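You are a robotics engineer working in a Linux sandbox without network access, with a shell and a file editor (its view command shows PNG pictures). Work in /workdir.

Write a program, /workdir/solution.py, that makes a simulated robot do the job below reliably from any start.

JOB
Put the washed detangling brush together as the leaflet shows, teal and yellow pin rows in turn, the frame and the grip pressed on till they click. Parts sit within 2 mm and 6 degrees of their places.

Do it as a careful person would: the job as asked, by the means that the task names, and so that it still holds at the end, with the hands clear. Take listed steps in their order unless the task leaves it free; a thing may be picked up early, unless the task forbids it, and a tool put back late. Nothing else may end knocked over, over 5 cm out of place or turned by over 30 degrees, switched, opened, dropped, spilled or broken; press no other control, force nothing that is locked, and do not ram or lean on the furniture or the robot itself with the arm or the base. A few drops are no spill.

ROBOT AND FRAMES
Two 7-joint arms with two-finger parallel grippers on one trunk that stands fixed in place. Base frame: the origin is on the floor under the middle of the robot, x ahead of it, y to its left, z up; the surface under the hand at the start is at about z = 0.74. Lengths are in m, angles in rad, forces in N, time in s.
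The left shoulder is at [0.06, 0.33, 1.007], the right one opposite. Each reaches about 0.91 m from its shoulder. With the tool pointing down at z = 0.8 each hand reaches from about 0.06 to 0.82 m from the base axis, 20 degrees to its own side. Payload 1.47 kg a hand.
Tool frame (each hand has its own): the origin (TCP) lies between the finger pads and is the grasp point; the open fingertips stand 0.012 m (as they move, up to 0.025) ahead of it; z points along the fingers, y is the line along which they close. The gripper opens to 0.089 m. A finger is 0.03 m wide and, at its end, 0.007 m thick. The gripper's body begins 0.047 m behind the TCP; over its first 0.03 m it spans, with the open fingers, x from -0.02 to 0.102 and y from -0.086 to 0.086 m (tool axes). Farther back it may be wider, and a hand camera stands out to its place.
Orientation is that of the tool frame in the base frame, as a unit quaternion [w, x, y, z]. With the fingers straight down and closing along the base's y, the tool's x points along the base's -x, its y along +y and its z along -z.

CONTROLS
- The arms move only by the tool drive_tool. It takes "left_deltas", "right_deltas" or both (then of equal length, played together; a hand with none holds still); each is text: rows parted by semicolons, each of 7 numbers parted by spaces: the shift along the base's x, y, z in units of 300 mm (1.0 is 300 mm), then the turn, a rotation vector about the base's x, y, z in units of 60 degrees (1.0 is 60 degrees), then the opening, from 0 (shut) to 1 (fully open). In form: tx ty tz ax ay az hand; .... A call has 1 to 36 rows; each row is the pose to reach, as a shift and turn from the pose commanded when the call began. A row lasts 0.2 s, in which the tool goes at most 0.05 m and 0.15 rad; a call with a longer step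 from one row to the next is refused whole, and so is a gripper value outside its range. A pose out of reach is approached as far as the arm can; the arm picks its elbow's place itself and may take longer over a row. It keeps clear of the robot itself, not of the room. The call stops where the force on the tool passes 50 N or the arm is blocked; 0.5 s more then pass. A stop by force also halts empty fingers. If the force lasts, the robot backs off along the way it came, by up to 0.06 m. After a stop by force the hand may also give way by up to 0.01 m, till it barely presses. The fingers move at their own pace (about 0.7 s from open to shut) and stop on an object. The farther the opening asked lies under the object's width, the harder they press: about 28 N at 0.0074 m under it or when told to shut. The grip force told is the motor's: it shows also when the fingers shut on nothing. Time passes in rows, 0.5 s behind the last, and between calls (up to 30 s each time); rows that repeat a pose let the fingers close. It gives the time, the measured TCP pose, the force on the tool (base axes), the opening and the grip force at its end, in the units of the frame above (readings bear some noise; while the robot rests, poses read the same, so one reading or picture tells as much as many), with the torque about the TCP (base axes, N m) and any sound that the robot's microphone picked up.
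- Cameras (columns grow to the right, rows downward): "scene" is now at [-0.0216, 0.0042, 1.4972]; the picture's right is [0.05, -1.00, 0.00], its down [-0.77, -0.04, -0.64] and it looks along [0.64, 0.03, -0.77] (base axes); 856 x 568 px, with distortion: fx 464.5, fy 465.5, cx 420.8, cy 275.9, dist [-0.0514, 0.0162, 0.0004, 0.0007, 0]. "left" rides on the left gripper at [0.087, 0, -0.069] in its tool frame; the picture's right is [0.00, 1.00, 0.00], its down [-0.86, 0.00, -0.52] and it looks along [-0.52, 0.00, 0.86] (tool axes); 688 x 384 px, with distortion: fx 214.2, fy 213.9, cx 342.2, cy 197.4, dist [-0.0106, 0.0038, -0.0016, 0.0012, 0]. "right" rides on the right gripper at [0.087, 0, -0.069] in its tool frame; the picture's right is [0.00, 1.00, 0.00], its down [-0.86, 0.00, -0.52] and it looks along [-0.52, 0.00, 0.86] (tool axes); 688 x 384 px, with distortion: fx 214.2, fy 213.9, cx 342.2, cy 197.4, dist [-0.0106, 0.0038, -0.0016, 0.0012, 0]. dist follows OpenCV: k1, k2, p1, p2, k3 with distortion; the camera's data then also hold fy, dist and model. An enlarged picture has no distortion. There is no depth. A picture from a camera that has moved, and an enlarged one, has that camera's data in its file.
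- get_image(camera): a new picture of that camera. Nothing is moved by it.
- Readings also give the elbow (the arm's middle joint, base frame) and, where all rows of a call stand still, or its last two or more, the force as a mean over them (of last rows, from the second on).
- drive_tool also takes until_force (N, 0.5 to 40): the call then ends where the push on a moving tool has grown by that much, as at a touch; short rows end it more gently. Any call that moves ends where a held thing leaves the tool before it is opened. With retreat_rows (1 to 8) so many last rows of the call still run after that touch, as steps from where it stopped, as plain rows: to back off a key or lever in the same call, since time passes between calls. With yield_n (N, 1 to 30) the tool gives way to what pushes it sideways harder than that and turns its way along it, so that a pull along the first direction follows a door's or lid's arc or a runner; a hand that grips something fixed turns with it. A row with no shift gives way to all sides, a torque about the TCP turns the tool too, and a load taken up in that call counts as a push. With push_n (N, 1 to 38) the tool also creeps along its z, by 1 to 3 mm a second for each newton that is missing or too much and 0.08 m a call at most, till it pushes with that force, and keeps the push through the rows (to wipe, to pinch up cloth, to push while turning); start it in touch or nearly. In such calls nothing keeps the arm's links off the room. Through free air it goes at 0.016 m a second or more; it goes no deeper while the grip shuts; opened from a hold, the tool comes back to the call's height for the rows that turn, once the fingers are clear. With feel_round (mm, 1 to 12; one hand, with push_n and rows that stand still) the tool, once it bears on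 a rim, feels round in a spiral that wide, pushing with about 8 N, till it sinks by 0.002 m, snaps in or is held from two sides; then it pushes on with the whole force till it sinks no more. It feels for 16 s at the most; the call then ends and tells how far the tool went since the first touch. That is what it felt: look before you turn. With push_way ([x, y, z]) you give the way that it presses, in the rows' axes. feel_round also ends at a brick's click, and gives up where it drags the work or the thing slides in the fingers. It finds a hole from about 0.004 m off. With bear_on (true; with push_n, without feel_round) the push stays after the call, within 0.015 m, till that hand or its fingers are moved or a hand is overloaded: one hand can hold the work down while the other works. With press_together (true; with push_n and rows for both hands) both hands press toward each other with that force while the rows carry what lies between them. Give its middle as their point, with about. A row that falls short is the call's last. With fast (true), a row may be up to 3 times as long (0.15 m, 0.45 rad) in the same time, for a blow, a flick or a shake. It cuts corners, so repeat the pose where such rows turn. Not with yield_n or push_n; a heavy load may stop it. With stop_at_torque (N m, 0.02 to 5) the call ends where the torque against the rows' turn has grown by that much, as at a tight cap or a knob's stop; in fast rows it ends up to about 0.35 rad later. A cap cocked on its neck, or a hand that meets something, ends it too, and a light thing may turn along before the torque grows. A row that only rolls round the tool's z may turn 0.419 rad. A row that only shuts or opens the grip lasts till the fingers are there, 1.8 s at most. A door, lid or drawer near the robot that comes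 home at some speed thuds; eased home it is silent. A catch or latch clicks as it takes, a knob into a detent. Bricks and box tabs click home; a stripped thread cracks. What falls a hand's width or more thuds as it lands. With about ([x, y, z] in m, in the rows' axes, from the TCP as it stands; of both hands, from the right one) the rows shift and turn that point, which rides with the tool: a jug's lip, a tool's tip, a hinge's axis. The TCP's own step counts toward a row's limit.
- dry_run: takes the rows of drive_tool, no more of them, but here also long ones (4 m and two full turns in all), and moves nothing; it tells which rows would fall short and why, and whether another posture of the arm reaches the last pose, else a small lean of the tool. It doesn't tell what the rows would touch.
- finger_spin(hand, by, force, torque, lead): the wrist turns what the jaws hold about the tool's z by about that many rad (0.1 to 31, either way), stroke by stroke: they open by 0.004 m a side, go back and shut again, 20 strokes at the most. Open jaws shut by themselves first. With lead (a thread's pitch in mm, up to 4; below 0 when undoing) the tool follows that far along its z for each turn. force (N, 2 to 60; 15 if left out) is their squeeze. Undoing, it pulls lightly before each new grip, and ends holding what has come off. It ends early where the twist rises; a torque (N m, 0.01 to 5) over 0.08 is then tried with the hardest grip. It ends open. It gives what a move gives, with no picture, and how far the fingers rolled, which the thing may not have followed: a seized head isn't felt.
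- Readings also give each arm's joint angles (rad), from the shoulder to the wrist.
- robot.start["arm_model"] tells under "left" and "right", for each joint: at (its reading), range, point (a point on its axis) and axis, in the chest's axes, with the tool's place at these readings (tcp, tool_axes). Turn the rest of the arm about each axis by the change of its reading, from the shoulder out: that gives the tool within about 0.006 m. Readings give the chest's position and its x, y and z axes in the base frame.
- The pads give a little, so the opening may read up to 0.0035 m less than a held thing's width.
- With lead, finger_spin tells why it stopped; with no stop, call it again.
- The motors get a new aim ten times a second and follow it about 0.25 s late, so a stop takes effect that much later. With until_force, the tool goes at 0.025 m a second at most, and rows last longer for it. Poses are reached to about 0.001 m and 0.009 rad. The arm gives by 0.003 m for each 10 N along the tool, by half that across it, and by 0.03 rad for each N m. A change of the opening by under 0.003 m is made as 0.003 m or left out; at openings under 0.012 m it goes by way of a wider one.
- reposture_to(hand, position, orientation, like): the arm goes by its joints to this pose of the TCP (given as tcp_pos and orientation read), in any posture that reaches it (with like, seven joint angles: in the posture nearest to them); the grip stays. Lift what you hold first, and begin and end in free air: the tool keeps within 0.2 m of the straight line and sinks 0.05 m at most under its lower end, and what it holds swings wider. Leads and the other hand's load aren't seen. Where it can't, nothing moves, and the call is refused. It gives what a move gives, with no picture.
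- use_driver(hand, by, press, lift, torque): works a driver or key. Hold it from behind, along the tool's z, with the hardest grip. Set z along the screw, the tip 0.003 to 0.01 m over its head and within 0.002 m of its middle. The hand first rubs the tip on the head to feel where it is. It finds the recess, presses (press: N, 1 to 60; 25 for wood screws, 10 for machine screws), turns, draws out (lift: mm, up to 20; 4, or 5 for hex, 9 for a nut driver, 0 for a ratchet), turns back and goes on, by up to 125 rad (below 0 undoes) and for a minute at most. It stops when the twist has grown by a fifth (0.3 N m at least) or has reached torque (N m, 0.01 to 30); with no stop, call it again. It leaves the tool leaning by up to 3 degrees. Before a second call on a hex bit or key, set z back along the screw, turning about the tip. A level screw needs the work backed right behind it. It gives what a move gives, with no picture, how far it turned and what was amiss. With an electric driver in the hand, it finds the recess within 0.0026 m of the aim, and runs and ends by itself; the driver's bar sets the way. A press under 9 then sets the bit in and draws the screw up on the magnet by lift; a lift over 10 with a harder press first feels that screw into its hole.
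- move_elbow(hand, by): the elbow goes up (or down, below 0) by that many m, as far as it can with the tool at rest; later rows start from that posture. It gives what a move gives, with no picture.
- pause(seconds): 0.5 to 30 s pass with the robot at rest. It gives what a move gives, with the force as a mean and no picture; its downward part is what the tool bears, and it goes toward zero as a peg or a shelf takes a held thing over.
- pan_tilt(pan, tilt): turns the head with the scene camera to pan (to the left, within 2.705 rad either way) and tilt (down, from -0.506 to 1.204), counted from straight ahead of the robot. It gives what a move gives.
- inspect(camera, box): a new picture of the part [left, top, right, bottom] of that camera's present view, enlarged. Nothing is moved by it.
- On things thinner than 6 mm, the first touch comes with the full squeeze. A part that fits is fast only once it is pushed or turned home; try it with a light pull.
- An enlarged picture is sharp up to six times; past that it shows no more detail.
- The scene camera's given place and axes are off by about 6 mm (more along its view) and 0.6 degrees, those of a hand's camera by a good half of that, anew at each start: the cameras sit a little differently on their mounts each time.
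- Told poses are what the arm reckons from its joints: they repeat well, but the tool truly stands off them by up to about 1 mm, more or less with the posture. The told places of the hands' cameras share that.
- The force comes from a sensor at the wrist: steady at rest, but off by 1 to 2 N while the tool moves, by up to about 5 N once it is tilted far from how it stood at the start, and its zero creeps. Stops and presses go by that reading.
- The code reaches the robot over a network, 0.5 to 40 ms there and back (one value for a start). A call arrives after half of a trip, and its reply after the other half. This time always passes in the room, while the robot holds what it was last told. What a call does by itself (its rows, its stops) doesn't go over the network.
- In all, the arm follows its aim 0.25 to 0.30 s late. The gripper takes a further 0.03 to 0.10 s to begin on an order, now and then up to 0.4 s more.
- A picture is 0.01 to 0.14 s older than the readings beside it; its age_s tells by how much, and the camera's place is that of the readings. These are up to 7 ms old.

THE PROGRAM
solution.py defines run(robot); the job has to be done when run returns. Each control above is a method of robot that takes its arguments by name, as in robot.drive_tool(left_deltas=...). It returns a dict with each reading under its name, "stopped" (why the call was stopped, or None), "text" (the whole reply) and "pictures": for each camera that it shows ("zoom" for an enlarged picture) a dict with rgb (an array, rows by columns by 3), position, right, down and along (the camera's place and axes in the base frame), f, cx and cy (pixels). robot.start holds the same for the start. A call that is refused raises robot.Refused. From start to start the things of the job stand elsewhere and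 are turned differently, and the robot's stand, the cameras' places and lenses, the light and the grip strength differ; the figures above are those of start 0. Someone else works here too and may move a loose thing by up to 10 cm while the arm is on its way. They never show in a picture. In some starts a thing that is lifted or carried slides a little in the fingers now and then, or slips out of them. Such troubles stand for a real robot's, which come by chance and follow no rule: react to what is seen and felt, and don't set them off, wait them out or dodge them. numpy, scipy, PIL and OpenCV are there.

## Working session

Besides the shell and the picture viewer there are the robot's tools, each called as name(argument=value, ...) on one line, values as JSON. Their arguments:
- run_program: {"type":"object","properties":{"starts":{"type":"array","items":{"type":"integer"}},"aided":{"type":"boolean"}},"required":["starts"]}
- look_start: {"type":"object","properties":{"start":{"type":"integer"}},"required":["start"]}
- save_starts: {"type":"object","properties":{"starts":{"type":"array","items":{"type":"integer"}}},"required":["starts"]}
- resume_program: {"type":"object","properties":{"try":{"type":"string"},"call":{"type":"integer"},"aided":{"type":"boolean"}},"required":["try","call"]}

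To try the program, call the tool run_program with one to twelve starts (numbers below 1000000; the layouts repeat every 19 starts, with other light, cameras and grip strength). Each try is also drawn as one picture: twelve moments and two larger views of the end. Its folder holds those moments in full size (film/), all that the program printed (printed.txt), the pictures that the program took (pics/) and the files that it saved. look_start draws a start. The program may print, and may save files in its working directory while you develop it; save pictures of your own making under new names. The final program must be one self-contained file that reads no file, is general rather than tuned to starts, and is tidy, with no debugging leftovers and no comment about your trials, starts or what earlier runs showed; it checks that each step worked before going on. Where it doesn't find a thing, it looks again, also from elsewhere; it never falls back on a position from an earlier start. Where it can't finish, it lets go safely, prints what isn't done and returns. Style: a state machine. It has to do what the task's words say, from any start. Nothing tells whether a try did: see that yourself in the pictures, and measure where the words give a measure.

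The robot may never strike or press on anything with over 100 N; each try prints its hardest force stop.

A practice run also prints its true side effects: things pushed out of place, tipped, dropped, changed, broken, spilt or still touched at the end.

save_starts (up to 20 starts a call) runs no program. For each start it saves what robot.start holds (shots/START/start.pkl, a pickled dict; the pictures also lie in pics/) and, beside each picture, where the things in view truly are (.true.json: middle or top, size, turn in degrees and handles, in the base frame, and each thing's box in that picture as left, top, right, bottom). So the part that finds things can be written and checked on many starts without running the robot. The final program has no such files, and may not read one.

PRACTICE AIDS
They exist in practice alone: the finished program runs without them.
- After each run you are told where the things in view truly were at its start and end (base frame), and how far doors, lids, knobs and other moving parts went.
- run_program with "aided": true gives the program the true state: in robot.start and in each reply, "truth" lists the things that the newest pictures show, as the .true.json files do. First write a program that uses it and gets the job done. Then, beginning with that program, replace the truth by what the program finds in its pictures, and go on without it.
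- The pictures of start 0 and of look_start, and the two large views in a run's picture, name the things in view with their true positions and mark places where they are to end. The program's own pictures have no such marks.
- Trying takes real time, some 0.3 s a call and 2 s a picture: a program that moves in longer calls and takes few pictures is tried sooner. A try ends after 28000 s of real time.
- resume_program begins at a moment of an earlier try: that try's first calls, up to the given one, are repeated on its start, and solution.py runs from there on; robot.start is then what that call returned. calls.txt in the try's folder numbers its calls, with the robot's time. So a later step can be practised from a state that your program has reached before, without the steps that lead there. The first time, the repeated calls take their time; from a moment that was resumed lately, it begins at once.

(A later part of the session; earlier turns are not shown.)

View /workdir/pics/a.png

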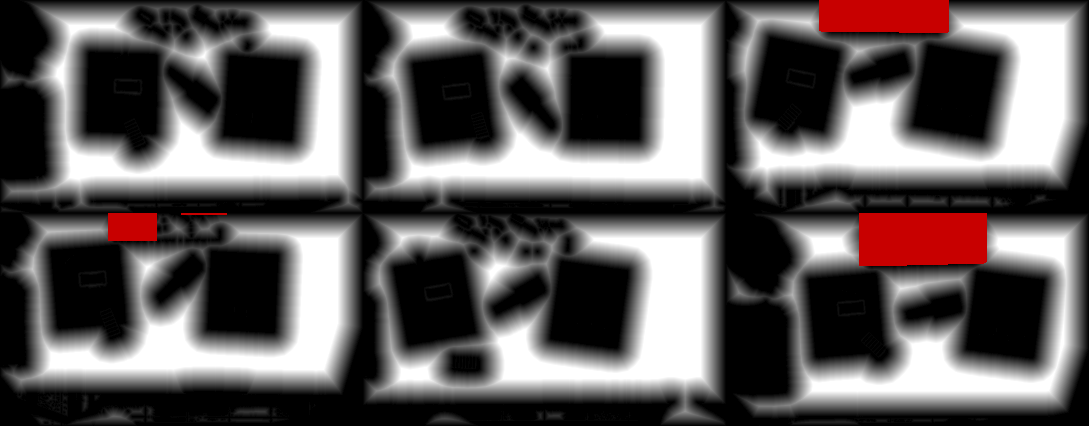

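```bash
cd /workdir && ls && cat src/a_shapes.py
```

```text
base.py
col.py
devlib.py
ex1.py
geo1.py
geo2.py
geo3.py
lay.py
mont.py
pics
runs
shots
solution.py
src
start0
t1.py
top.py
vis0.py
"""Puts the detangling brush together as its leaflet shows.

The back is carried to a free place that both arms reach; then follow the pad,
the teal rows, the yellow rows, the frame and the grip. Each part is measured by
fitting an edge model to hand-camera pictures: where it lies, in the fingers
above its place, and once more when it has been let go.
"""
import cv2
import numpy as np
from scipy.optimize import least_squares
from scipy.spatial.transform import Rotation

MM = 0.001
DEG = np.pi / 180
TABLE = 0.74
BOARD = TABLE + 8 * MM
UP = np.array([0.0, 0.0, 1.0])
inverse = np.linalg.inv
length = np.linalg.norm


# ---------------------------------------------------------------- poses (4 x 4)

def unit(v):
    return v / np.maximum(length(v, axis=-1, keepdims=True), 1e-12)


def shift(x=0.0, y=0.0, z=0.0):
    pose = np.eye(4)
    pose[:3, 3] = x, y, z
    return pose


def turn(x=0.0, y=0.0, z=0.0):
    """The pose that turns by the given rotation vector."""
    pose = np.eye(4)
    pose[:3, :3] = cv2.Rodrigues(np.array([x, y, z], float))[0]
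    return pose


def motion(six):
    return shift(*six[:3]) @ turn(*six[3:])


def six_of(pose):
    """Shift and rotation vector of a pose."""
    return np.r_[pose[:3, 3], Rotation.from_matrix(pose[:3, :3]).as_rotvec()]


def apply(pose, points):
    return np.asarray(points) @ pose[:3, :3].T + pose[:3, 3]


def wrap(angle):
    return (angle + np.pi) % (2 * np.pi) - np.pi


def heading(pose):
    return np.arctan2(pose[1, 0], pose[0, 0])


def lean(pose):
    """The angle between a pose's z and the z of the frame it is given in."""
    return np.arccos(np.clip(pose[2, 2], -1, 1))


def levelled(pose):
    return shift(*pose[:3, 3]) @ turn(z=heading(pose))


HALF_TURN = turn(z=np.pi)
DOWN = turn(y=np.pi)


# ---------------------------------------------------------------- shapes

def ring(size_x, size_y, z, radius=0.0, at=(0, 0), facets=4):
    """A (rounded) rectangle at height z, anticlockwise, in mm."""
    arc = np.arange(facets + 1) / facets if radius else [0]
    points = [(sx * (size_x / 2 - radius) + radius * np.cos(np.pi / 2 * (k + a)),
               sy * (size_y / 2 - radius) + radius * np.sin(np.pi / 2 * (k + a)), z)
              for k, (sx, sy) in enumerate([(1, 1), (-1, 1), (-1, -1), (1, -1)]) for a in arc]
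    return np.array(points) + [*at, 0]


def disc(diameter, z, x):
    a = np.arange(6) * np.pi / 3
    return np.c_[x + diameter / 2 * np.cos(a), diameter / 2 * np.sin(a), np.full(6, z)]


class Shape:
    """Points on a part's edges, triangles that hide things, and convex lumps for its outline."""

    def __init__(self):
        self.edges, self.triangles, self.lumps = [], [], []

    def wall(self, rings, before=None, after=None, smooth=False):
        """The wall through the rings; before and after are the normals of the faces at its ends."""
        rings = [r * MM for r in rings]
        normals = []
        for a, b in zip(rings, rings[1:]):
            a2, b2 = np.roll(a, -1, 0), np.roll(b, -1, 0)
            n = unit(np.cross(a2 - b, b2 - a))
            normals.append(n)
            self.triangles += [*np.stack([a, a2, b2], 1), *np.stack([a, b2, b], 1)]
            self.edges += [(*edge, smooth) for edge in zip(a, b, np.roll(n, 1, 0), n)]
        ends = [None if n is None else np.tile(n, (len(rings[0]), 1)) for n in (before, after)]
        for r, n1, n2 in zip(rings, [ends[0]] + normals, normals + [ends[1]]):
            if n1 is not None and n2 is not None:
                self.edges += [(*edge, False) for edge in zip(r, np.roll(r, -1, 0), n1, n2)]

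    def face(self, outline):
        self.triangles += [outline[[0, i, i + 1]] * MM for i in range(1, len(outline) - 1)]

    def lump(self, rings, before=-UP, after=UP, hollow=False, smooth=False):
        self.wall(rings, before, after, smooth)
        self.lumps.append(np.vstack(rings) * MM)
        if not hollow:
            self.face(rings[0][::-1])
            self.face(rings[-1])

    def finish(self, spacing):
        self.triangles = np.array(self.triangles)
        a, b, n1, n2, smooth = map(np.array, zip(*self.edges))
        counts = np.floor(length(b - a, axis=1) / (spacing * MM) + 0.2).astype(int)
        i = np.repeat(np.arange(len(a)), counts)
        along = np.concatenate([(np.arange(c) + 0.5) / c for c in counts if c])
        self.points = a[i] + (b - a)[i] * along[:, None]
        self.directions, self.normals = unit(b - a)[i], (n1[i], n2[i])
        self.sharp = ((n1 * n2).sum(1) < 0.85)[i] & ~smooth[i]
        self.vertices = np.vstack(self.lumps)
        self.middle = (self.vertices.min(0) + self.vertices.max(0)) / 2
        self.size = np.ptp(self.vertices, axis=0)
        return self


SLOT_PITCH = 13
RECESS_X = 113.4


def back_shape():
    s = Shape()
    s.lump([ring(112, 60, 0, 8), ring(112, 60, 15, 8)], hollow=True)
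    s.wall([ring(101.4, 51.4, 15), ring(99, 49, 13.8), ring(99, 49, 8)], UP, UP)
    handle = np.array([(56, -16, 0), (155, -11.5, 0), (163.4, -7, 0), (163.4, 7, 0), (155, 11.5, 0), (56, 16, 0)])
    s.lump([handle, handle + 14.9 * UP], hollow=True)
    at = (RECESS_X, 0)
    s.wall([ring(72.4, 16.4, 14.9, at=at), ring(70, 14, 13.7, at=at), ring(70, 14, 7, at=at)], UP)
    for k in (-1, 1):
        s.face(ring(102, 4.3, 15, at=(0, k * 27.85)))
        s.face(ring(5.3, 50, 15, at=(k * 53.35, 0)))
        s.face(ring(100, 3.3, 14.9, at=(106, k * 9.85)))
    s.face(ring(21, 29, 14.9, at=(66.5, 0)))
    s.face(ring(10, 17, 14.9, at=(154.6, 0)))
    return s.finish(2.0)


def pad_shape():
    s = Shape()
    s.lump([ring(95.4, 45.4, 0), ring(98, 48, 1.3), ring(98, 48, 11)], hollow=True)
    for k in range(-3, 4):
        at = (k * SLOT_PITCH, 0)
        s.wall([ring(7.6, 44.7, 11, at=at), ring(5.6, 42.7, 10, at=at), ring(5.6, 42.7, 3, at=at)], UP)
    for k in range(8):
        s.face(ring(5.4, 48, 11, at=((k - 3.5) * SLOT_PITCH, 0)))
    for k in (-1, 1):
        s.face(ring(98, 1.65, 11, at=(0, k * 23.17)))
    return s.finish(2.0)


def row_shape(height):
    s = Shape()
    s.lump([ring(42, 5, 0), ring(42, 5, 8)])
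    for at in ((-15.8, 0), (15.8, 0)):
        s.lump([ring(2.6, 4.5, 8, at=at), ring(2.6, 4.5, height - 1.7, at=at), ring(2.2, 2.5, height, at=at)], None)
    for x in 5.2 * np.arange(-2, 3):
        s.lump([disc(3.0, 8, x), disc(2.15, height - 3.2, x)], None, None, smooth=True)
        s.lump([disc(2.8, height - 3.1, x), disc(2.8, height - 0.7, x)], None, smooth=True)
    return s.finish(1.0)


def frame_shape():
    s = Shape()
    s.lump([ring(112, 60, 0, 8), ring(112, 60, 9, 8)], hollow=True)
    s.wall([ring(92.4, 37.7, 9), ring(92.4, 37.7, 5)], UP, -UP)
    for k in (-1, 1):
        s.face(ring(98, 11.1, 9, at=(0, k * 24.4)))
        s.face(ring(9.8, 48, 9, at=(k * 51.1, 0)))
    return s.finish(2.0)


def grip_shape():
    s = Shape()
    s.lump([ring(69, 10.8, 0), ring(69, 13.5, 1.35), ring(69, 13.5, 8)], after=None)
    s.lump([ring(69, 13.5, 8, 3.6, facets=2), ring(69, 13.5, 13, 3.6, facets=2),
            ring(63.1, 7.6, 16, 2.8, facets=2)], before=None)
    return s.finish(1.0)


def tip_reach(gap):
    """How far the fingertips stand ahead of the TCP at an opening."""
    return np.sqrt(0.055 ** 2 - (gap / 2 - 0.009) ** 2) - 0.030


def fingers_shape(gap):
    """Both fingers with their links, in the tool frame."""
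    s = Shape()
    tip, inner = tip_reach(gap) / MM, gap / 2 / MM
    for k in (-1, 1):
        s.lump([ring(33, 15, tip - 40, at=(0, k * (inner + 7.5))), ring(33, 8, tip + 0.5, at=(0, k * (inner + 4)))])
        s.lump([ring(40, 50, -47, at=(0, k * (inner / 2 + 30))), ring(40, 22, tip - 32, at=(0, k * (inner + 13)))])
    return s.finish(10.0)


UPRIGHT, ON_SIDE, ON_HEAD = np.eye(4), turn(x=np.pi / 2), turn(x=np.pi)


class Kind:
    """A kind of part. Its frame lies in the middle of its underside, with x along its length."""

    def __init__(self, name, shape, colour, hand, width, bite, attitudes=(UPRIGHT,), grasp_x=0.0):
        self.name, self.shape, self.colour, self.hand = name, shape, colour, hand
        self.width, self.bite, self.grasp_x = width * MM, bite * MM, grasp_x * MM
        self.attitudes = attitudes
        self.height = shape.size[2]

    def middle(self, pose):
        return apply(pose, self.shape.middle)

    def corners(self, pose, margin=0.0):
        signs = np.array([(x, y, z) for x in (-1, 1) for y in (-1, 1) for z in (-1, 1)])
        return apply(pose, self.shape.middle + signs * (self.shape.size / 2 + margin))

    def resting(self, attitude, yaw, xy, support):
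        """The pose of this part lying on a level support, with its middle at xy."""
        pose = turn(z=yaw) @ attitude @ shift(*-self.shape.middle)
        return shift(*xy, support - self.corners(pose)[:, 2].min()) @ pose

    def turned_over(self, pose):
        return pose @ shift(*self.shape.middle) @ ON_HEAD @ shift(*-self.shape.middle)


BACK = Kind("brush back", back_shape(), "purple", "left", 60, 11, grasp_x=28)
PAD = Kind("slotted pad", pad_shape(), None, "left", 48, 6.5)
TEAL_ROW = Kind("teal pin row", row_shape(31), "teal", "right", 4.5, 11, (UPRIGHT, ON_SIDE))
YELLOW_ROW = Kind("yellow pin row", row_shape(24), "yellow", "right", 4.5, 7, (UPRIGHT, ON_SIDE))
FRAME = Kind("frame", frame_shape(), None, "left", 60, 7)
GRIP = Kind("handle grip", grip_shape(), "teal", "left", 13.5, 8, (UPRIGHT, ON_SIDE, ON_HEAD))
ROWS = (TEAL_ROW, YELLOW_ROW)
```

```bash
cd /workdir && cat src/b_vision.py && cat devlib.py && cat t1.py && cat base.py
```

```text
# ---------------------------------------------------------------- pictures

def disc_kernel(radius):
    size = 2 * max(1, int(round(radius))) + 1
    return cv2.getStructuringElement(cv2.MORPH_ELLIPSE, (size, size))


def camera_pose(picture):
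    u, _, v = np.linalg.svd(np.array([picture["right"], picture["down"], picture["along"]]).T)
    pose = shift(*picture["position"])
    pose[:3, :3] = u @ v
    return pose


def box_around(picture, pose, points):
    """The part of a camera's view that holds the points."""
    local = apply(inverse(pose), points)
    u = local[:, :2] / np.maximum(local[:, 2:], 0.02) * picture["f"] + [picture["cx"], picture["cy"]]
    size = np.array(picture["rgb"].shape[1::-1])
    low = np.clip(u.min(0) - 2, 0, size - 40)
    high = np.clip(u.max(0) + 2, low + 40, size)
    return [int(v) for v in (*low, *high)]


def is_neutral(tones):
    return (np.abs(tones[..., 1] - 0.11) < 0.2) & (np.abs(tones[..., 2] + 0.1) < 0.2)


class View:
    """An enlarged picture. Things in it are pairs of a shape and its pose in the base frame."""

    def __init__(self, picture, correction=np.eye(4), fingers=()):
        self.told = camera_pose(picture)
        self.pose = self.told @ correction
        self.to_camera = inverse(self.pose)
        self.f, self.centre = picture["f"], np.array([picture["cx"], picture["cy"]])
        self.fingers = list(fingers)
        self.image = cv2.GaussianBlur(picture["rgb"].astype(np.float32), (0, 0), 0.8)
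        self.size = np.array(self.image.shape[1::-1])
        red, green, blue = np.log(self.image + 4).transpose(2, 0, 1)
        self.tones = np.stack([green, red - green, blue - green], -1)
        lit = self.image.max(2) > 22
        self.masks = {"purple": lit & (blue - green > 0.2) & (red - green > 0.15),
                      "teal": lit & (red - green < -0.3) & (blue - green > -0.5),
                      "yellow": lit & (blue - green < -1.05)}
        self.gates = {name: cv2.dilate(mask.astype(np.float32), disc_kernel(2)) for name, mask in self.masks.items()}

    def project(self, local):
        return local[..., :2] / np.maximum(local[..., 2:], 0.01) * self.f + self.centre

    def pixels(self, points):
        return self.project(apply(self.to_camera, points))

    def point(self, pixel, z):
        ray = self.pose[:3, :3] @ np.r_[(pixel - self.centre) / self.f, 1]
        return self.pose[:3, 3] + ray * (z - self.pose[2, 3]) / min(ray[2], -0.05)

    def scale(self, point):
        """Pixels to the metre at a point."""
        return self.f / max(apply(self.to_camera, point)[2], 0.03)

    def paint(self, things, origin=(0, 0), size=None):
        """The outlines of things, as a mask of the picture or of a window in it."""
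        canvas = np.zeros(tuple((self.size if size is None else size)[::-1]), np.uint8)
        for shape, pose in things:
            local = self.to_camera @ pose
            for lump in shape.lumps:
                u = np.clip(self.project(apply(local, lump)) - origin, -9000, 9000)
                cv2.fillConvexPoly(canvas, cv2.convexHull((u * 16).astype(np.int32)), 1, shift=4)
        return canvas.view(bool)

    def hidden(self, local, things):
        """Which of the points (camera frame) lie behind one of the things."""
        result = np.zeros(len(local), bool)
        nearer = local * (1 - 0.4 * MM / length(local, axis=1))[:, None]
        for shape, pose in things:
            a, b, c = apply(self.to_camera @ pose, shape.triangles).transpose(1, 0, 2)
            normal = np.cross(b - a, c - a)
            offset = (normal * a).sum(1)
            a, b, c, normal, offset = (v[offset < 0] for v in (a, b, c, normal, offset))
            behind = nearer @ normal.T < offset
            for p, q in ((a, b), (b, c), (c, a)):
                behind &= nearer @ np.cross(p, q).T <= 0
            result |= behind.any(1)
        return result

    def edge_points(self, shape, pose, others):
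        """The numbers of those edge points of a shape that the picture should show."""
        to_camera = self.to_camera @ pose
        local = apply(to_camera, shape.points)
        first, second = (((n @ to_camera[:3, :3].T) * unit(local)).sum(1) < -0.02 for n in shape.normals)
        u = self.project(local)
        inside = (u > 4).all(1) & (u < self.size - 5).all(1)
        shown = np.flatnonzero(inside & ((first != second) | (first & second & shape.sharp)))
        return shown[~self.hidden(local[shown], [(shape, pose), *others, *self.fingers])]

    def steps_across(self, u, normals, span, colour):
        """Places and strengths of the changes in colour along short lines through the pixels u."""
        across, along = np.arange(-span - 2.0, span + 3), np.arange(-2.0, 3)
        line = u[:, None] + across[None, :, None] * normals[:, None]
        grid = line[:, :, None] + along[:, None] * (normals @ [[0, 1], [-1, 0]])[:, None, None]
        grid = grid.reshape(len(u), -1, 2).astype(np.float32)
        colours = cv2.remap(self.image, grid, None, cv2.INTER_LINEAR, borderMode=cv2.BORDER_REPLICATE)
        colours = colours.reshape(len(u), len(across), len(along), 3).mean(2)
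        slope = length(colours[:, 2:] - colours[:, :-2], axis=2)
        before, here, after = slope[:, :-2], slope[:, 1:-1], slope[:, 2:]
        peak = (here > before) & (here >= after)
        places = across[2:-2] + peak * 0.5 * (before - after) / np.minimum(before - 2 * here + after, -1e-6)
        noise = 3 * np.percentile(slope, 25) + 0.5
        strength = peak * np.maximum(here - noise, 0)
        strength = strength / (strength + noise)
        if colour:
            strength *= cv2.remap(self.gates[colour], line[:, 2:-2].astype(np.float32), None, cv2.INTER_LINEAR)
        return places, strength


class Sighting:
    """A part fitted to a view. support: the share of its edges found; cover: of its outline in its colour."""

    def __init__(self, kind, pose, support=0.0, cover=0.0):
        self.kind, self.pose, self.support, self.cover = kind, pose, support, cover

    @property
    def score(self):
        return self.support * self.cover

    @property
    def good(self):
        return self.support > (0.4 if self.kind.colour else 0.5) and self.cover > 0.75


def fit(view, kind, guess, spread, others=(), blur=2.0):
    """Fits a part's edges to a view.

    spread: how far it may be from the guess, along (mm) and about (degrees) its own axes;
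    blur: how far (mm) its edges are looked for at first; others: things that may hide it.
    """
    shape = kind.shape
    spread = np.array(spread) * np.repeat([MM, DEG], 3)
    to_middle = shift(*shape.middle)
    offset, pose, support = np.zeros(6), guess, 0.0
    for width in [w for w in (4, 3, 2, 1.4, 1.0, 0.7, 0.5, 0.35, 0.25, 0.18) if w <= blur]:
        shown = view.edge_points(shape, pose, others)
        if len(shown) < 25:
            return Sighting(kind, guess)
        to_camera = view.to_camera @ pose
        local = apply(to_camera, shape.points[shown])
        u = view.project(local)
        ahead = view.project(local + 1e-4 * shape.directions[shown] @ to_camera[:3, :3].T)
        normals = unit(ahead - u) @ [[0, 1], [-1, 0]]
        sigma = max(0.7, width * MM * view.scale(kind.middle(pose)))
        places, strength = view.steps_across(u, normals, int(3 * sigma) + 4, kind.colour)
        pull = np.c_[normals * view.f, -(normals * (u - view.centre)).sum(1)] / local[:, 2:] @ to_camera[:3, :3]
        jacobian = np.c_[pull, np.cross(shape.points[shown] - shape.middle, pull)] * spread
        step = np.zeros(6)
        for _ in range(10):
            weights = strength * np.exp(-0.5 * ((places - (jacobian @ step)[:, None]) / sigma) ** 2)
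            total = weights.sum(1)
            aims = (weights * places).sum(1) / np.maximum(total, 1e-9)
            trust = 0.2 * total / (total + 0.15) / sigma ** 2
            step = np.linalg.solve(jacobian.T @ (jacobian * trust[:, None]) + np.eye(6),
                                   jacobian.T @ (trust * aims) - offset / spread)
        offset = offset + step * spread
        pose = guess @ to_middle @ motion(offset) @ inverse(to_middle)
        support = np.minimum(total / 0.3, 1).mean()
    return Sighting(kind, pose, support, colour_cover(view, kind, pose, others))


def colour_cover(view, kind, pose, others):
    """The share of a coloured part's unhidden outline that has its colour."""
    if not kind.colour:
        return 1.0
    rows, columns = np.nonzero(view.paint([(kind.shape, pose)]))
    rows, columns = rows[::1 + len(rows) // 500], columns[::1 + len(rows) // 500]
    if not len(rows):
        return 0.0
    top = apply(view.to_camera @ pose, kind.shape.middle + UP * (kind.height / 2 - 6 * MM * (kind is BACK)))
    normal = (view.to_camera @ pose)[:3, 2]
    rays = np.c_[(np.c_[columns, rows] - view.centre) / view.f, np.ones(len(rows))]
    local = rays * np.clip((top @ normal) / (rays @ normal - 1e-9), top[2] - 0.06, top[2] + 0.06)[:, None]
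    free = ~view.hidden(local, [*others, *view.fingers])
    if kind is BACK:
        free &= ~view.paint(others)[rows, columns]
    return view.gates[kind.colour][rows, columns][free].mean() if free.any() else 0.0


def best_fit(view, kind, guesses, spread, others=(), blur=2.0):
    return max((fit(view, kind, guess, spread, others, blur) for guess in guesses), key=lambda s: s.score)


# ---------------------------------------------------------------- finding parts

def blobs(view, mask, join):
    """The separate patches of a mask, as arrays of pixels."""
    joined = cv2.dilate(mask.astype(np.uint8), disc_kernel(join))
    count, labels = cv2.connectedComponents(joined)
    patches = [np.argwhere(mask & (labels == i))[:, ::-1] for i in range(1, count)]
    return [patch for patch in patches if len(patch) > 5]


def outline_guesses(view, kind, known, carried=()):
    """For each patch of a part's colour: the poses whose outlines match it best, one for each attitude.

    known: things whose place in the picture is left out; carried: things on the part, in its frame.
    """
    scale = view.scale(view.point(view.size / 2, BOARD))
    blocked = cv2.dilate(view.paint([*known, *view.fingers]).view(np.uint8), disc_kernel(scale * MM)).view(bool)
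    support = TABLE if kind is BACK else BOARD
    found = []
    for patch in blobs(view, view.masks[kind.colour] & ~blocked, scale * (4 if kind is BACK else 1.2) * MM):
        place = view.point(patch.mean(0), support + kind.height / 2)
        extent = length(kind.shape.size) * view.scale(place)
        if not 0.3 * extent < length(np.ptp(patch, axis=0)) < 1.6 * extent:
            continue
        low = np.maximum(patch.mean(0) - 0.8 * extent, 0).astype(int)
        high = np.minimum(patch.mean(0) + 0.8 * extent, view.size).astype(int)
        target = np.zeros(blocked.shape, bool)
        target[patch[:, 1], patch[:, 0]] = True
        window = np.s_[low[1]:high[1], low[0]:high[0]]
        target, free = target[window], ~blocked[window]

        def match(attitude, yaw):
            pose, overlap = kind.resting(attitude, yaw, place[:2], support), 0.0
            for last in (False, True):
                drawn = view.paint([(kind.shape, pose)], low, high - low) & free
                if carried:
                    drawn &= ~view.paint([(shape, pose @ on) for shape, on in carried], low, high - low)
                m = cv2.moments(drawn.view(np.uint8), True)
                if not m["m00"]:
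                    break
                overlap = np.count_nonzero(drawn & target) / np.count_nonzero(drawn | target)
                middle = low + np.array([m["m10"], m["m01"]]) / m["m00"]
                pose = shift(*(place - view.point(middle, place[2]))) @ pose
            return overlap, yaw, pose

        options = []
        for attitude in kind.attitudes:
            whole = 360 if kind is BACK or attitude is ON_SIDE else 180
            yaw = max((match(attitude, y * DEG) for y in range(0, whole, 10)), key=lambda m: m[0])[1]
            overlap, _, pose = max((match(attitude, yaw + y * DEG) for y in range(-6, 7, 2)), key=lambda m: m[0])
            options.append((overlap, pose))
        top = max(overlap for overlap, _ in options)
        if top > 0.4:
            found.append((top, [pose for overlap, pose in options if overlap > 0.8 * top]))
    return sorted(found, key=lambda f: -f[0])


class Plan:
    """A view redrawn as seen from straight above; rows run along x, columns along y."""

    def __init__(self, view, low, high, z, cell):
        self.low, self.cell = np.array(low), cell
        x, y = np.meshgrid(*(np.arange(a, b, cell) for a, b in zip(low, high)), indexing="ij")
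        self.places = np.stack([x, y], -1)
        self.grid = view.pixels(np.stack([x, y, np.full_like(x, z)], -1)).astype(np.float32)
        self.tones = cv2.remap(view.tones, self.grid, None, cv2.INTER_LINEAR, borderMode=cv2.BORDER_REPLICATE)
        self.seen = self.of(~view.paint(view.fingers))

    def of(self, mask):
        return cv2.remap(mask.view(np.uint8), self.grid, None, cv2.INTER_NEAREST).view(bool)

    def cells(self, places):
        index = np.round((np.asarray(places)[..., :2] - self.low) / self.cell).astype(int)
        index = np.clip(index, 0, np.array(self.seen.shape) - 1)
        return index[..., 0], index[..., 1]

    def matches(self, features, template, count=3):
        """The best places (score, xy, yaw) of a template, a function of the part's own x and y in mm."""
        reach = int(0.07 / self.cell)
        x, y = np.mgrid[-reach:reach + 1, -reach:reach + 1] * self.cell / MM
        best, yaws = np.full(self.seen.shape, -1.0), np.zeros(self.seen.shape)
        for yaw in np.arange(0, 180, 4) * DEG:
            kernel = template(x * np.cos(yaw) + y * np.sin(yaw), y * np.cos(yaw) - x * np.sin(yaw)).astype(np.float32)
            kernel = np.where(kernel > 0, kernel / kernel[kernel > 0].sum(), kernel / -kernel[kernel < 0].sum())
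            for feature in features:
                score = cv2.filter2D((feature * self.seen).astype(np.float32), -1, kernel)
                yaws[score > best] = yaw
                best = np.maximum(best, score)
        found = []
        for _ in range(count):
            i = np.unravel_index(best.argmax(), best.shape)
            found.append((best[i], self.places[i], yaws[i]))
            best[length(self.places - self.places[i], axis=-1) < 0.008] = -1
        return found


def pad_template(x, y):
    slot = (np.abs(x - SLOT_PITCH * np.round(x / SLOT_PITCH)) < 3.1) & (np.abs(x) < 45) & (np.abs(y) < 21.5)
    return ((np.abs(x) < 49) & (np.abs(y) < 24)) - 2.0 * slot


def frame_template(x, y):
    outside, inside = np.maximum(np.abs(x) - 56, np.abs(y) - 30), np.maximum(np.abs(x) - 46, np.abs(y) - 19)
    return 2.0 * ((outside < 0) & (inside > 0)) - ((outside < 8) & (inside > -8))


def pattern_guesses(view, kind, low, high, cell):
    """Poses of the pad, by its stripes, or of the frame, a grey ring on wood or on the lighter table."""
    support = BOARD if kind is PAD else BOARD + 7 * MM
    plan = Plan(view, low, high, support + kind.height, cell)
    light = plan.tones[..., 0]
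    neutral = is_neutral(plan.tones)
    if kind is PAD:
        stripes = np.clip((light - cv2.GaussianBlur(light, (0, 0), 5 * MM / cell)) / 0.3, -0.5, 0.5)
        found = plan.matches([stripes], pad_template)
    else:
        darker = cv2.morphologyEx(light, cv2.MORPH_CLOSE, disc_kernel(14 * MM / cell)) - light > 0.18
        found = plan.matches([neutral, neutral & darker], frame_template)
    return [(score, [kind.resting(UPRIGHT, yaw, xy, support)]) for score, xy, yaw in found if score > 0.25]


LOOSE = (8, 8, 8, 8, 8, 8)


def variants(view, kind, pose):
    """Other poses that a view may take for this one: turned over, at another level, or resting on an edge."""
    poses = [pose, kind.turned_over(pose)] if kind is GRIP else [pose]
    middle = kind.middle(pose)
    if kind is not BACK:
        lower = shift(*(view.point(view.pixels(middle), middle[2] - 8 * MM) - middle))
        poses += [lower @ p for p in poses]
    if not kind.colour:
        for tilt in ((9, 0), (-9, 0), (0, 8), (0, -8)):
            poses.append(pose @ shift(z=kind.height) @ turn(*np.multiply(tilt, DEG)) @ shift(z=-kind.height))
    return poses


def detect(view, kind, near, known=(), carried=()):
    """All parts of a kind that a hand's view shows."""
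    if kind.colour:
        guesses = outline_guesses(view, kind, known, carried)
    else:
        guesses = pattern_guesses(view, kind, near[:2] - 0.2, near[:2] + 0.2, 1.25 * MM)
    sightings = []
    for _, poses in guesses:
        others = [*known, *[(shape, poses[0] @ on) for shape, on in carried]]
        sightings.append(best_fit(view, kind, [v for p in poses for v in variants(view, kind, p)], LOOSE, others))
    sightings = sorted((s for s in sightings if s.good), key=lambda s: -s.score)
    return sightings if kind in ROWS else sightings[:1]


class Survey:
    """What the head camera shows of the table: where parts may lie, free places, and tall things at the back."""

    LOW, HIGH, CELL = (0.15, -0.6), (1.0, 0.85), 2 * MM

    def __init__(self, view):
        self.view = view
        self.plan = plan = Plan(view, self.LOW, self.HIGH, TABLE, self.CELL)
        light = plan.tones[..., 0]
        marks = cv2.morphologyEx(light, cv2.MORPH_BLACKHAT, disc_kernel(4)) > 0.13
        neutral = is_neutral(plan.tones) & plan.seen
        bare = neutral & ~marks & (light > np.median(light[neutral]) - 0.8)
        bare = cv2.morphologyEx(bare.astype(np.uint8), cv2.MORPH_CLOSE, disc_kernel(1) * np.eye(3, dtype=np.uint8))
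        self.clearance = cv2.distanceTransform(np.pad(bare, 1), cv2.DIST_L2, 5)[1:-1, 1:-1] * self.CELL
        coloured = cv2.morphologyEx((~neutral).astype(np.uint8), cv2.MORPH_OPEN, disc_kernel(3))
        coloured = cv2.dilate(cv2.morphologyEx(coloured, cv2.MORPH_CLOSE, disc_kernel(14)), disc_kernel(8))
        printed = (marks & ~coloured.view(bool)).astype(np.uint8)
        lines = cv2.morphologyEx(cv2.dilate(printed, np.ones((3, 5), np.uint8)), cv2.MORPH_OPEN, np.ones((1, 45), np.uint8))
        far = np.where(lines.view(bool) & (plan.places[..., 0] > 0.6), plan.places[..., 0], 2.0).min(0)
        self.far = cv2.erode(far[None], np.ones((1, 41), np.uint8))[0]

    def overreach(self, points):
        """How far any of the points reaches into the leaflet or the wall, which stand at the back."""
        limit = self.far[self.plan.cells(points)[1]] + 0.25 * np.maximum(points[:, 2] - TABLE, 0) - 0.015
        return max(0.0, (points[:, 0] - limit).max())

    def spots(self, kind):
        """Places where a part of this kind may lie, the likeliest first."""
        view = self.view
        if not kind.colour:
            spots = [poses[0][:3, 3] for _, poses in pattern_guesses(view, kind, self.LOW, self.HIGH, self.CELL)]
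        else:
            tones = view.tones
            mask = {"purple": view.masks["purple"], "yellow": tones[..., 2] < -0.85,
                    "teal": (tones[..., 1] < -0.12) & (tones[..., 2] > -0.5)}[kind.colour]
            rated = []
            for patch in blobs(view, mask & (view.image.max(2) > 22), 2):
                place = view.point(patch.mean(0), BOARD + kind.height / 2)
                outline = np.array([view.point(u, place[2])[:2] for u in cv2.convexHull(patch.astype(np.int32))[:, 0]])
                extent = max(cv2.minAreaRect(outline.astype(np.float32))[1]) / length(kind.shape.size)
                if 0.3 < extent < 1.6:
                    rated.append((abs(np.log(extent)), place))
            spots = [place for _, place in sorted(rated, key=lambda r: r[0])]
        return [p for p in spots if (p[:2] > self.LOW).all() and (p[:2] < self.HIGH).all() and not self.overreach(p[None])]

    def free_place(self, wish, offsets, room, avoid=()):
        """The place nearest the wish with bare table round each offset, clear of the points to avoid."""
        places = self.plan.places[::4, ::4].reshape(-1, 2)
        clear = np.min([self.clearance[self.plan.cells(places + offset)] for offset in offsets], axis=0)
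        for point in avoid:
            clear = np.minimum(clear, length(places - point[:2], axis=1) - 0.04)
        return places[np.argmin(length(places - wish, axis=1) + 20 * np.maximum(room - clear, 0))]
import pickle,time,glob,json
exec(open('/workdir/src/a_shapes.py').read()+open('/workdir/src/b_vision.py').read())
np.set_printoptions(precision=2,suppress=True,linewidth=200)
NAMES={'brush back':BACK,'slotted pad':PAD,'long pin row':TEAL_ROW,'short pin row':YELLOW_ROW,'grey frame':FRAME,'handle grip':GRIP}
def overlay(view,sights,others=(),sc=1,gain=1.4):
    im=cv2.resize(np.clip(view.image[...,::-1]*gain,0,255).astype(np.uint8),None,fx=sc,fy=sc,interpolation=cv2.INTER_CUBIC)
    cs,_=cv2.findContours(view.paint(view.fingers).astype(np.uint8),cv2.RETR_LIST,cv2.CHAIN_APPROX_SIMPLE)
    cv2.drawContours(im,[(c*sc).astype(np.int32) for c in cs],-1,(255,100,0),1)
    for s in sights:
        P=s.kind.shape.points[view.edge_points(s.kind.shape,s.pose,others)]
        for u in view.pixels(apply(s.pose,P)): cv2.circle(im,tuple(int(a) for a in ((u+0.5)*sc-0.5)*16),8,(0,0,255),-1,cv2.LINE_AA,4)
    return im
def tool_of(d,side):
    q=d[side+'_orientation']; T=shift(*d[side+'_tcp_pos']); T[:3,:3]=Rotation.from_quat([*q[1:],q[0]]).as_matrix(); return T
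def desc(s): return '%s mid %s yaw %.1f lean %.1f sup %.2f cov %.2f'%(s.kind.name,s.kind.middle(s.pose)*1e3,heading(s.pose)/DEG,lean(s.pose)/DEG,s.support,s.cover)
from devlib import *
ims=[];maps=[]
for s in [7,8,10,12,15,17]:
    D=f'runs/004_start{s}/'; pic,tr=pickle.load(open(D+'survey.pkl','rb')); t0=time.time(); S=Survey(View(pic))
    out=[]
    for n,k in NAMES.items():
        T=np.array([t['centre'] for t in tr if t['name']==n])
        out.append([int(length(T[:,:2]-p[:2],axis=1).min()*1e3) for p in S.spots(k)])
    print(s,out,'%.1fs'%(time.time()-t0),S.free_place((0.40,0.0),[(0,-0.04),(0,0.05),(0,0.15)],0.07))
    m=np.dstack([np.clip(S.clearance*2500,0,255).astype(np.uint8)]*3); m[S.plan.places[...,0]>S.far[None]]=(0,0,200); maps.append(m[::-2,::-2])
    for f,n in [('back','brush back'),('pad','slotted pad'),('frame','grey frame'),('grip','handle grip'),('long','long pin row'),('short','short pin row')]:
        pic,_=pickle.load(open(D+f+'.pkl','rb')); told=camera_pose(pic)
        mount=shift(0.087,0,-0.069); mount[:3,:3]=np.array([[0,1,0],[-.8556,0,-.5177],[-.5177,0,.8556]]).T
        v=View(pic,fingers=[(fingers_shape(0.089),told@inverse(mount))]); tt=[t for t in tr if t['name']==n]; T=np.array([t['centre'] for t in tt]); t0=time.time()
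        r=detect(v,NAMES[n],T[0]+0.02)
        print('   %-5s %.1fs'%(f,time.time()-t0),'|'.join('%s y%.0f l%.0f s%.2f c%.2f'%(((q.kind.middle(q.pose)-T[length(T-q.kind.middle(q.pose),axis=1).argmin()])*1e3).round().astype(int),wrap(2*(heading(q.pose)-tt[0]['yaw']*DEG+(q.kind in ROWS)*np.pi/2))/2/DEG if q.kind is not GRIP else wrap(heading(q.pose)-tt[0]['yaw']*DEG)/DEG,lean(q.pose)/DEG,q.support,q.cover) for q in r))
        if s==12: ims.append(overlay(v,r))
cv2.imwrite('pics/a.png',np.vstack([np.hstack(maps[i:i+3]) for i in (0,3)]))
import numpy as np, cv2, pickle, os, time
from scipy.spatial.transform import Rotation as Rot

def q2R(q): return Rot.from_quat([q[1],q[2],q[3],q[0]]).as_matrix()
def R2q(R):
    x,y,z,w=Rot.from_matrix(R).as_quat(); return [w,x,y,z]
def Rz(a): return Rot.from_rotvec([0,0,a]).as_matrix()
def Ry(a): return Rot.from_rotvec([0,a,0]).as_matrix()
def Rx(a): return Rot.from_rotvec([a,0,0]).as_matrix()
DOWN=np.diag([-1.,1,-1])
def yaw_of(R): return np.arctan2(-R[0,1],R[1,1])
class Arm:
    def __init__(s,robot,side):
        s.r=robot; s.side=side; s.read(robot.start); s.o=s.gap/0.089; s.sg=1 if side=='left' else -1
        pic=robot.start['pictures'][side] if side in robot.start.get('pictures',{}) else robot.get_image(camera=side)['pictures'][side]
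        s.K={k:v for k,v in pic.items() if k!='rgb'}
        s.cR=s.R.T@np.array([pic['right'],pic['down'],pic['along']]).T; s.cp=s.R.T@(pic['position']-s.p)
    def read(s,d):
        s.d=d; s.p=np.array(d[s.side+'_tcp_pos']); s.R=q2R(d[s.side+'_orientation']); s.f=np.array(d[s.side+'_force']); s.gap=d[s.side+'_finger_gap']; s.q=np.array(d[s.side+'_joint angles'])
    def brief(s):
        d=s.d; k=s.side
        ex=[l for l in d['text'].split('\n') if not l.startswith(('left_','right_','chest','head','t:','left joints','right joints'))]
        print('t',d['t'],k,s.p,'yaw %.1f'%np.degrees(yaw_of(s.R)),'f',s.f,d[k+'_ft_torque'],'gap',s.gap,d[k+'_grasp_force'],'q',s.q,ex)
    def go(s,p=None,R=None,o=None,step=0.04,rstep=0.14,hold=0,**kw):
        p=s.p if p is None else np.array(p,float); R=s.R if R is None else R; o=s.o if o is None else o
        p0,R0=s.p,s.R
        az=lambda p:np.arctan2(p[1]-0.33*s.sg,p[0]-0.06)
        dy=(yaw_of(R)-yaw_of(R0)+np.pi)%(2*np.pi)-np.pi
        q7=s.q[6]+s.sg*(dy-(az(p)-az(p0)))
        if abs(q7)>3.2: dy-=s.sg*np.sign(q7)*2*np.pi
        rest=Rot.from_matrix((Rz(dy)@R0).T@R).as_rotvec()
        n=max(1,int(np.ceil(max(np.linalg.norm(p-p0)/step,(abs(dy)+np.linalg.norm(rest))/rstep))))
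        way=[(p0+(p-p0)*k/n,Rz(dy*k/n)@R0@Rot.from_rotvec(rest*k/n).as_matrix()) for k in range(1,n+1)]
        way+=[way[-1]]*hold
        while way:
            m=len(way) if len(way)<=36 and abs(dy)<2.9 else min(len(way),20)
            rows=[np.r_[(a-p0)/0.3,Rot.from_matrix(b@R0.T).as_rotvec()/np.radians(60),o] for a,b in way[:m]]
            d=s.r.drive_tool(**{s.side+'_deltas':';'.join(' '.join('%.6f'%v for v in r) for r in rows)},**kw)
            s.read(d); s.o=o
            if d['stopped']:
                print('STOP',d['stopped']); return d
            p0,R0=way[m-1]; way=way[m:]
        if np.linalg.norm(s.p-p)>0.003: print('SHORT',p,s.p); s.brief()
        return d
    def zoom(s,pts,name=None,margin=3):
        P=(np.array(pts,float)-(s.p+s.R@s.cp))@(s.R@s.cR)
        u=P[:,:2]/P[:,2:]*s.K['f']+[s.K['cx'],s.K['cy']]
        b=np.r_[np.maximum(u.min(0)-margin,0),np.minimum(u.max(0)+margin,[688,384])]
        d=s.r.inspect(camera=s.side,box=[int(round(v)) for v in b])
        if name: save(name,d['pictures']['zoom'],{k:v for k,v in d.items() if k!='pictures'})
        return d['pictures']['zoom']
    def aim(s,c,yaw,dist,pitch=0.,**kw):
        R=Rz(yaw)@DOWN@Ry(pitch)
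        s.go(np.array(c)-R@s.cR[:,2]*dist-R@s.cp,R,**kw)
def save(name,pic,extra=None):
    pickle.dump((pic,extra),open(name+'.pkl','wb'))
    cv2.imwrite(name+'.png',pic['rgb'][...,::-1])
def T(robot,name,d=None):
    return [t for t in (d or robot.start)['truth'] if t['name']==name]
def corners(t):
    s=np.array(t['size'])/2
    return np.array([[a,b,c] for a in (-1,1) for b in (-1,1) for c in (-1,1)])*s@Rz(np.radians(t['yaw'])).T+t['centre']
```

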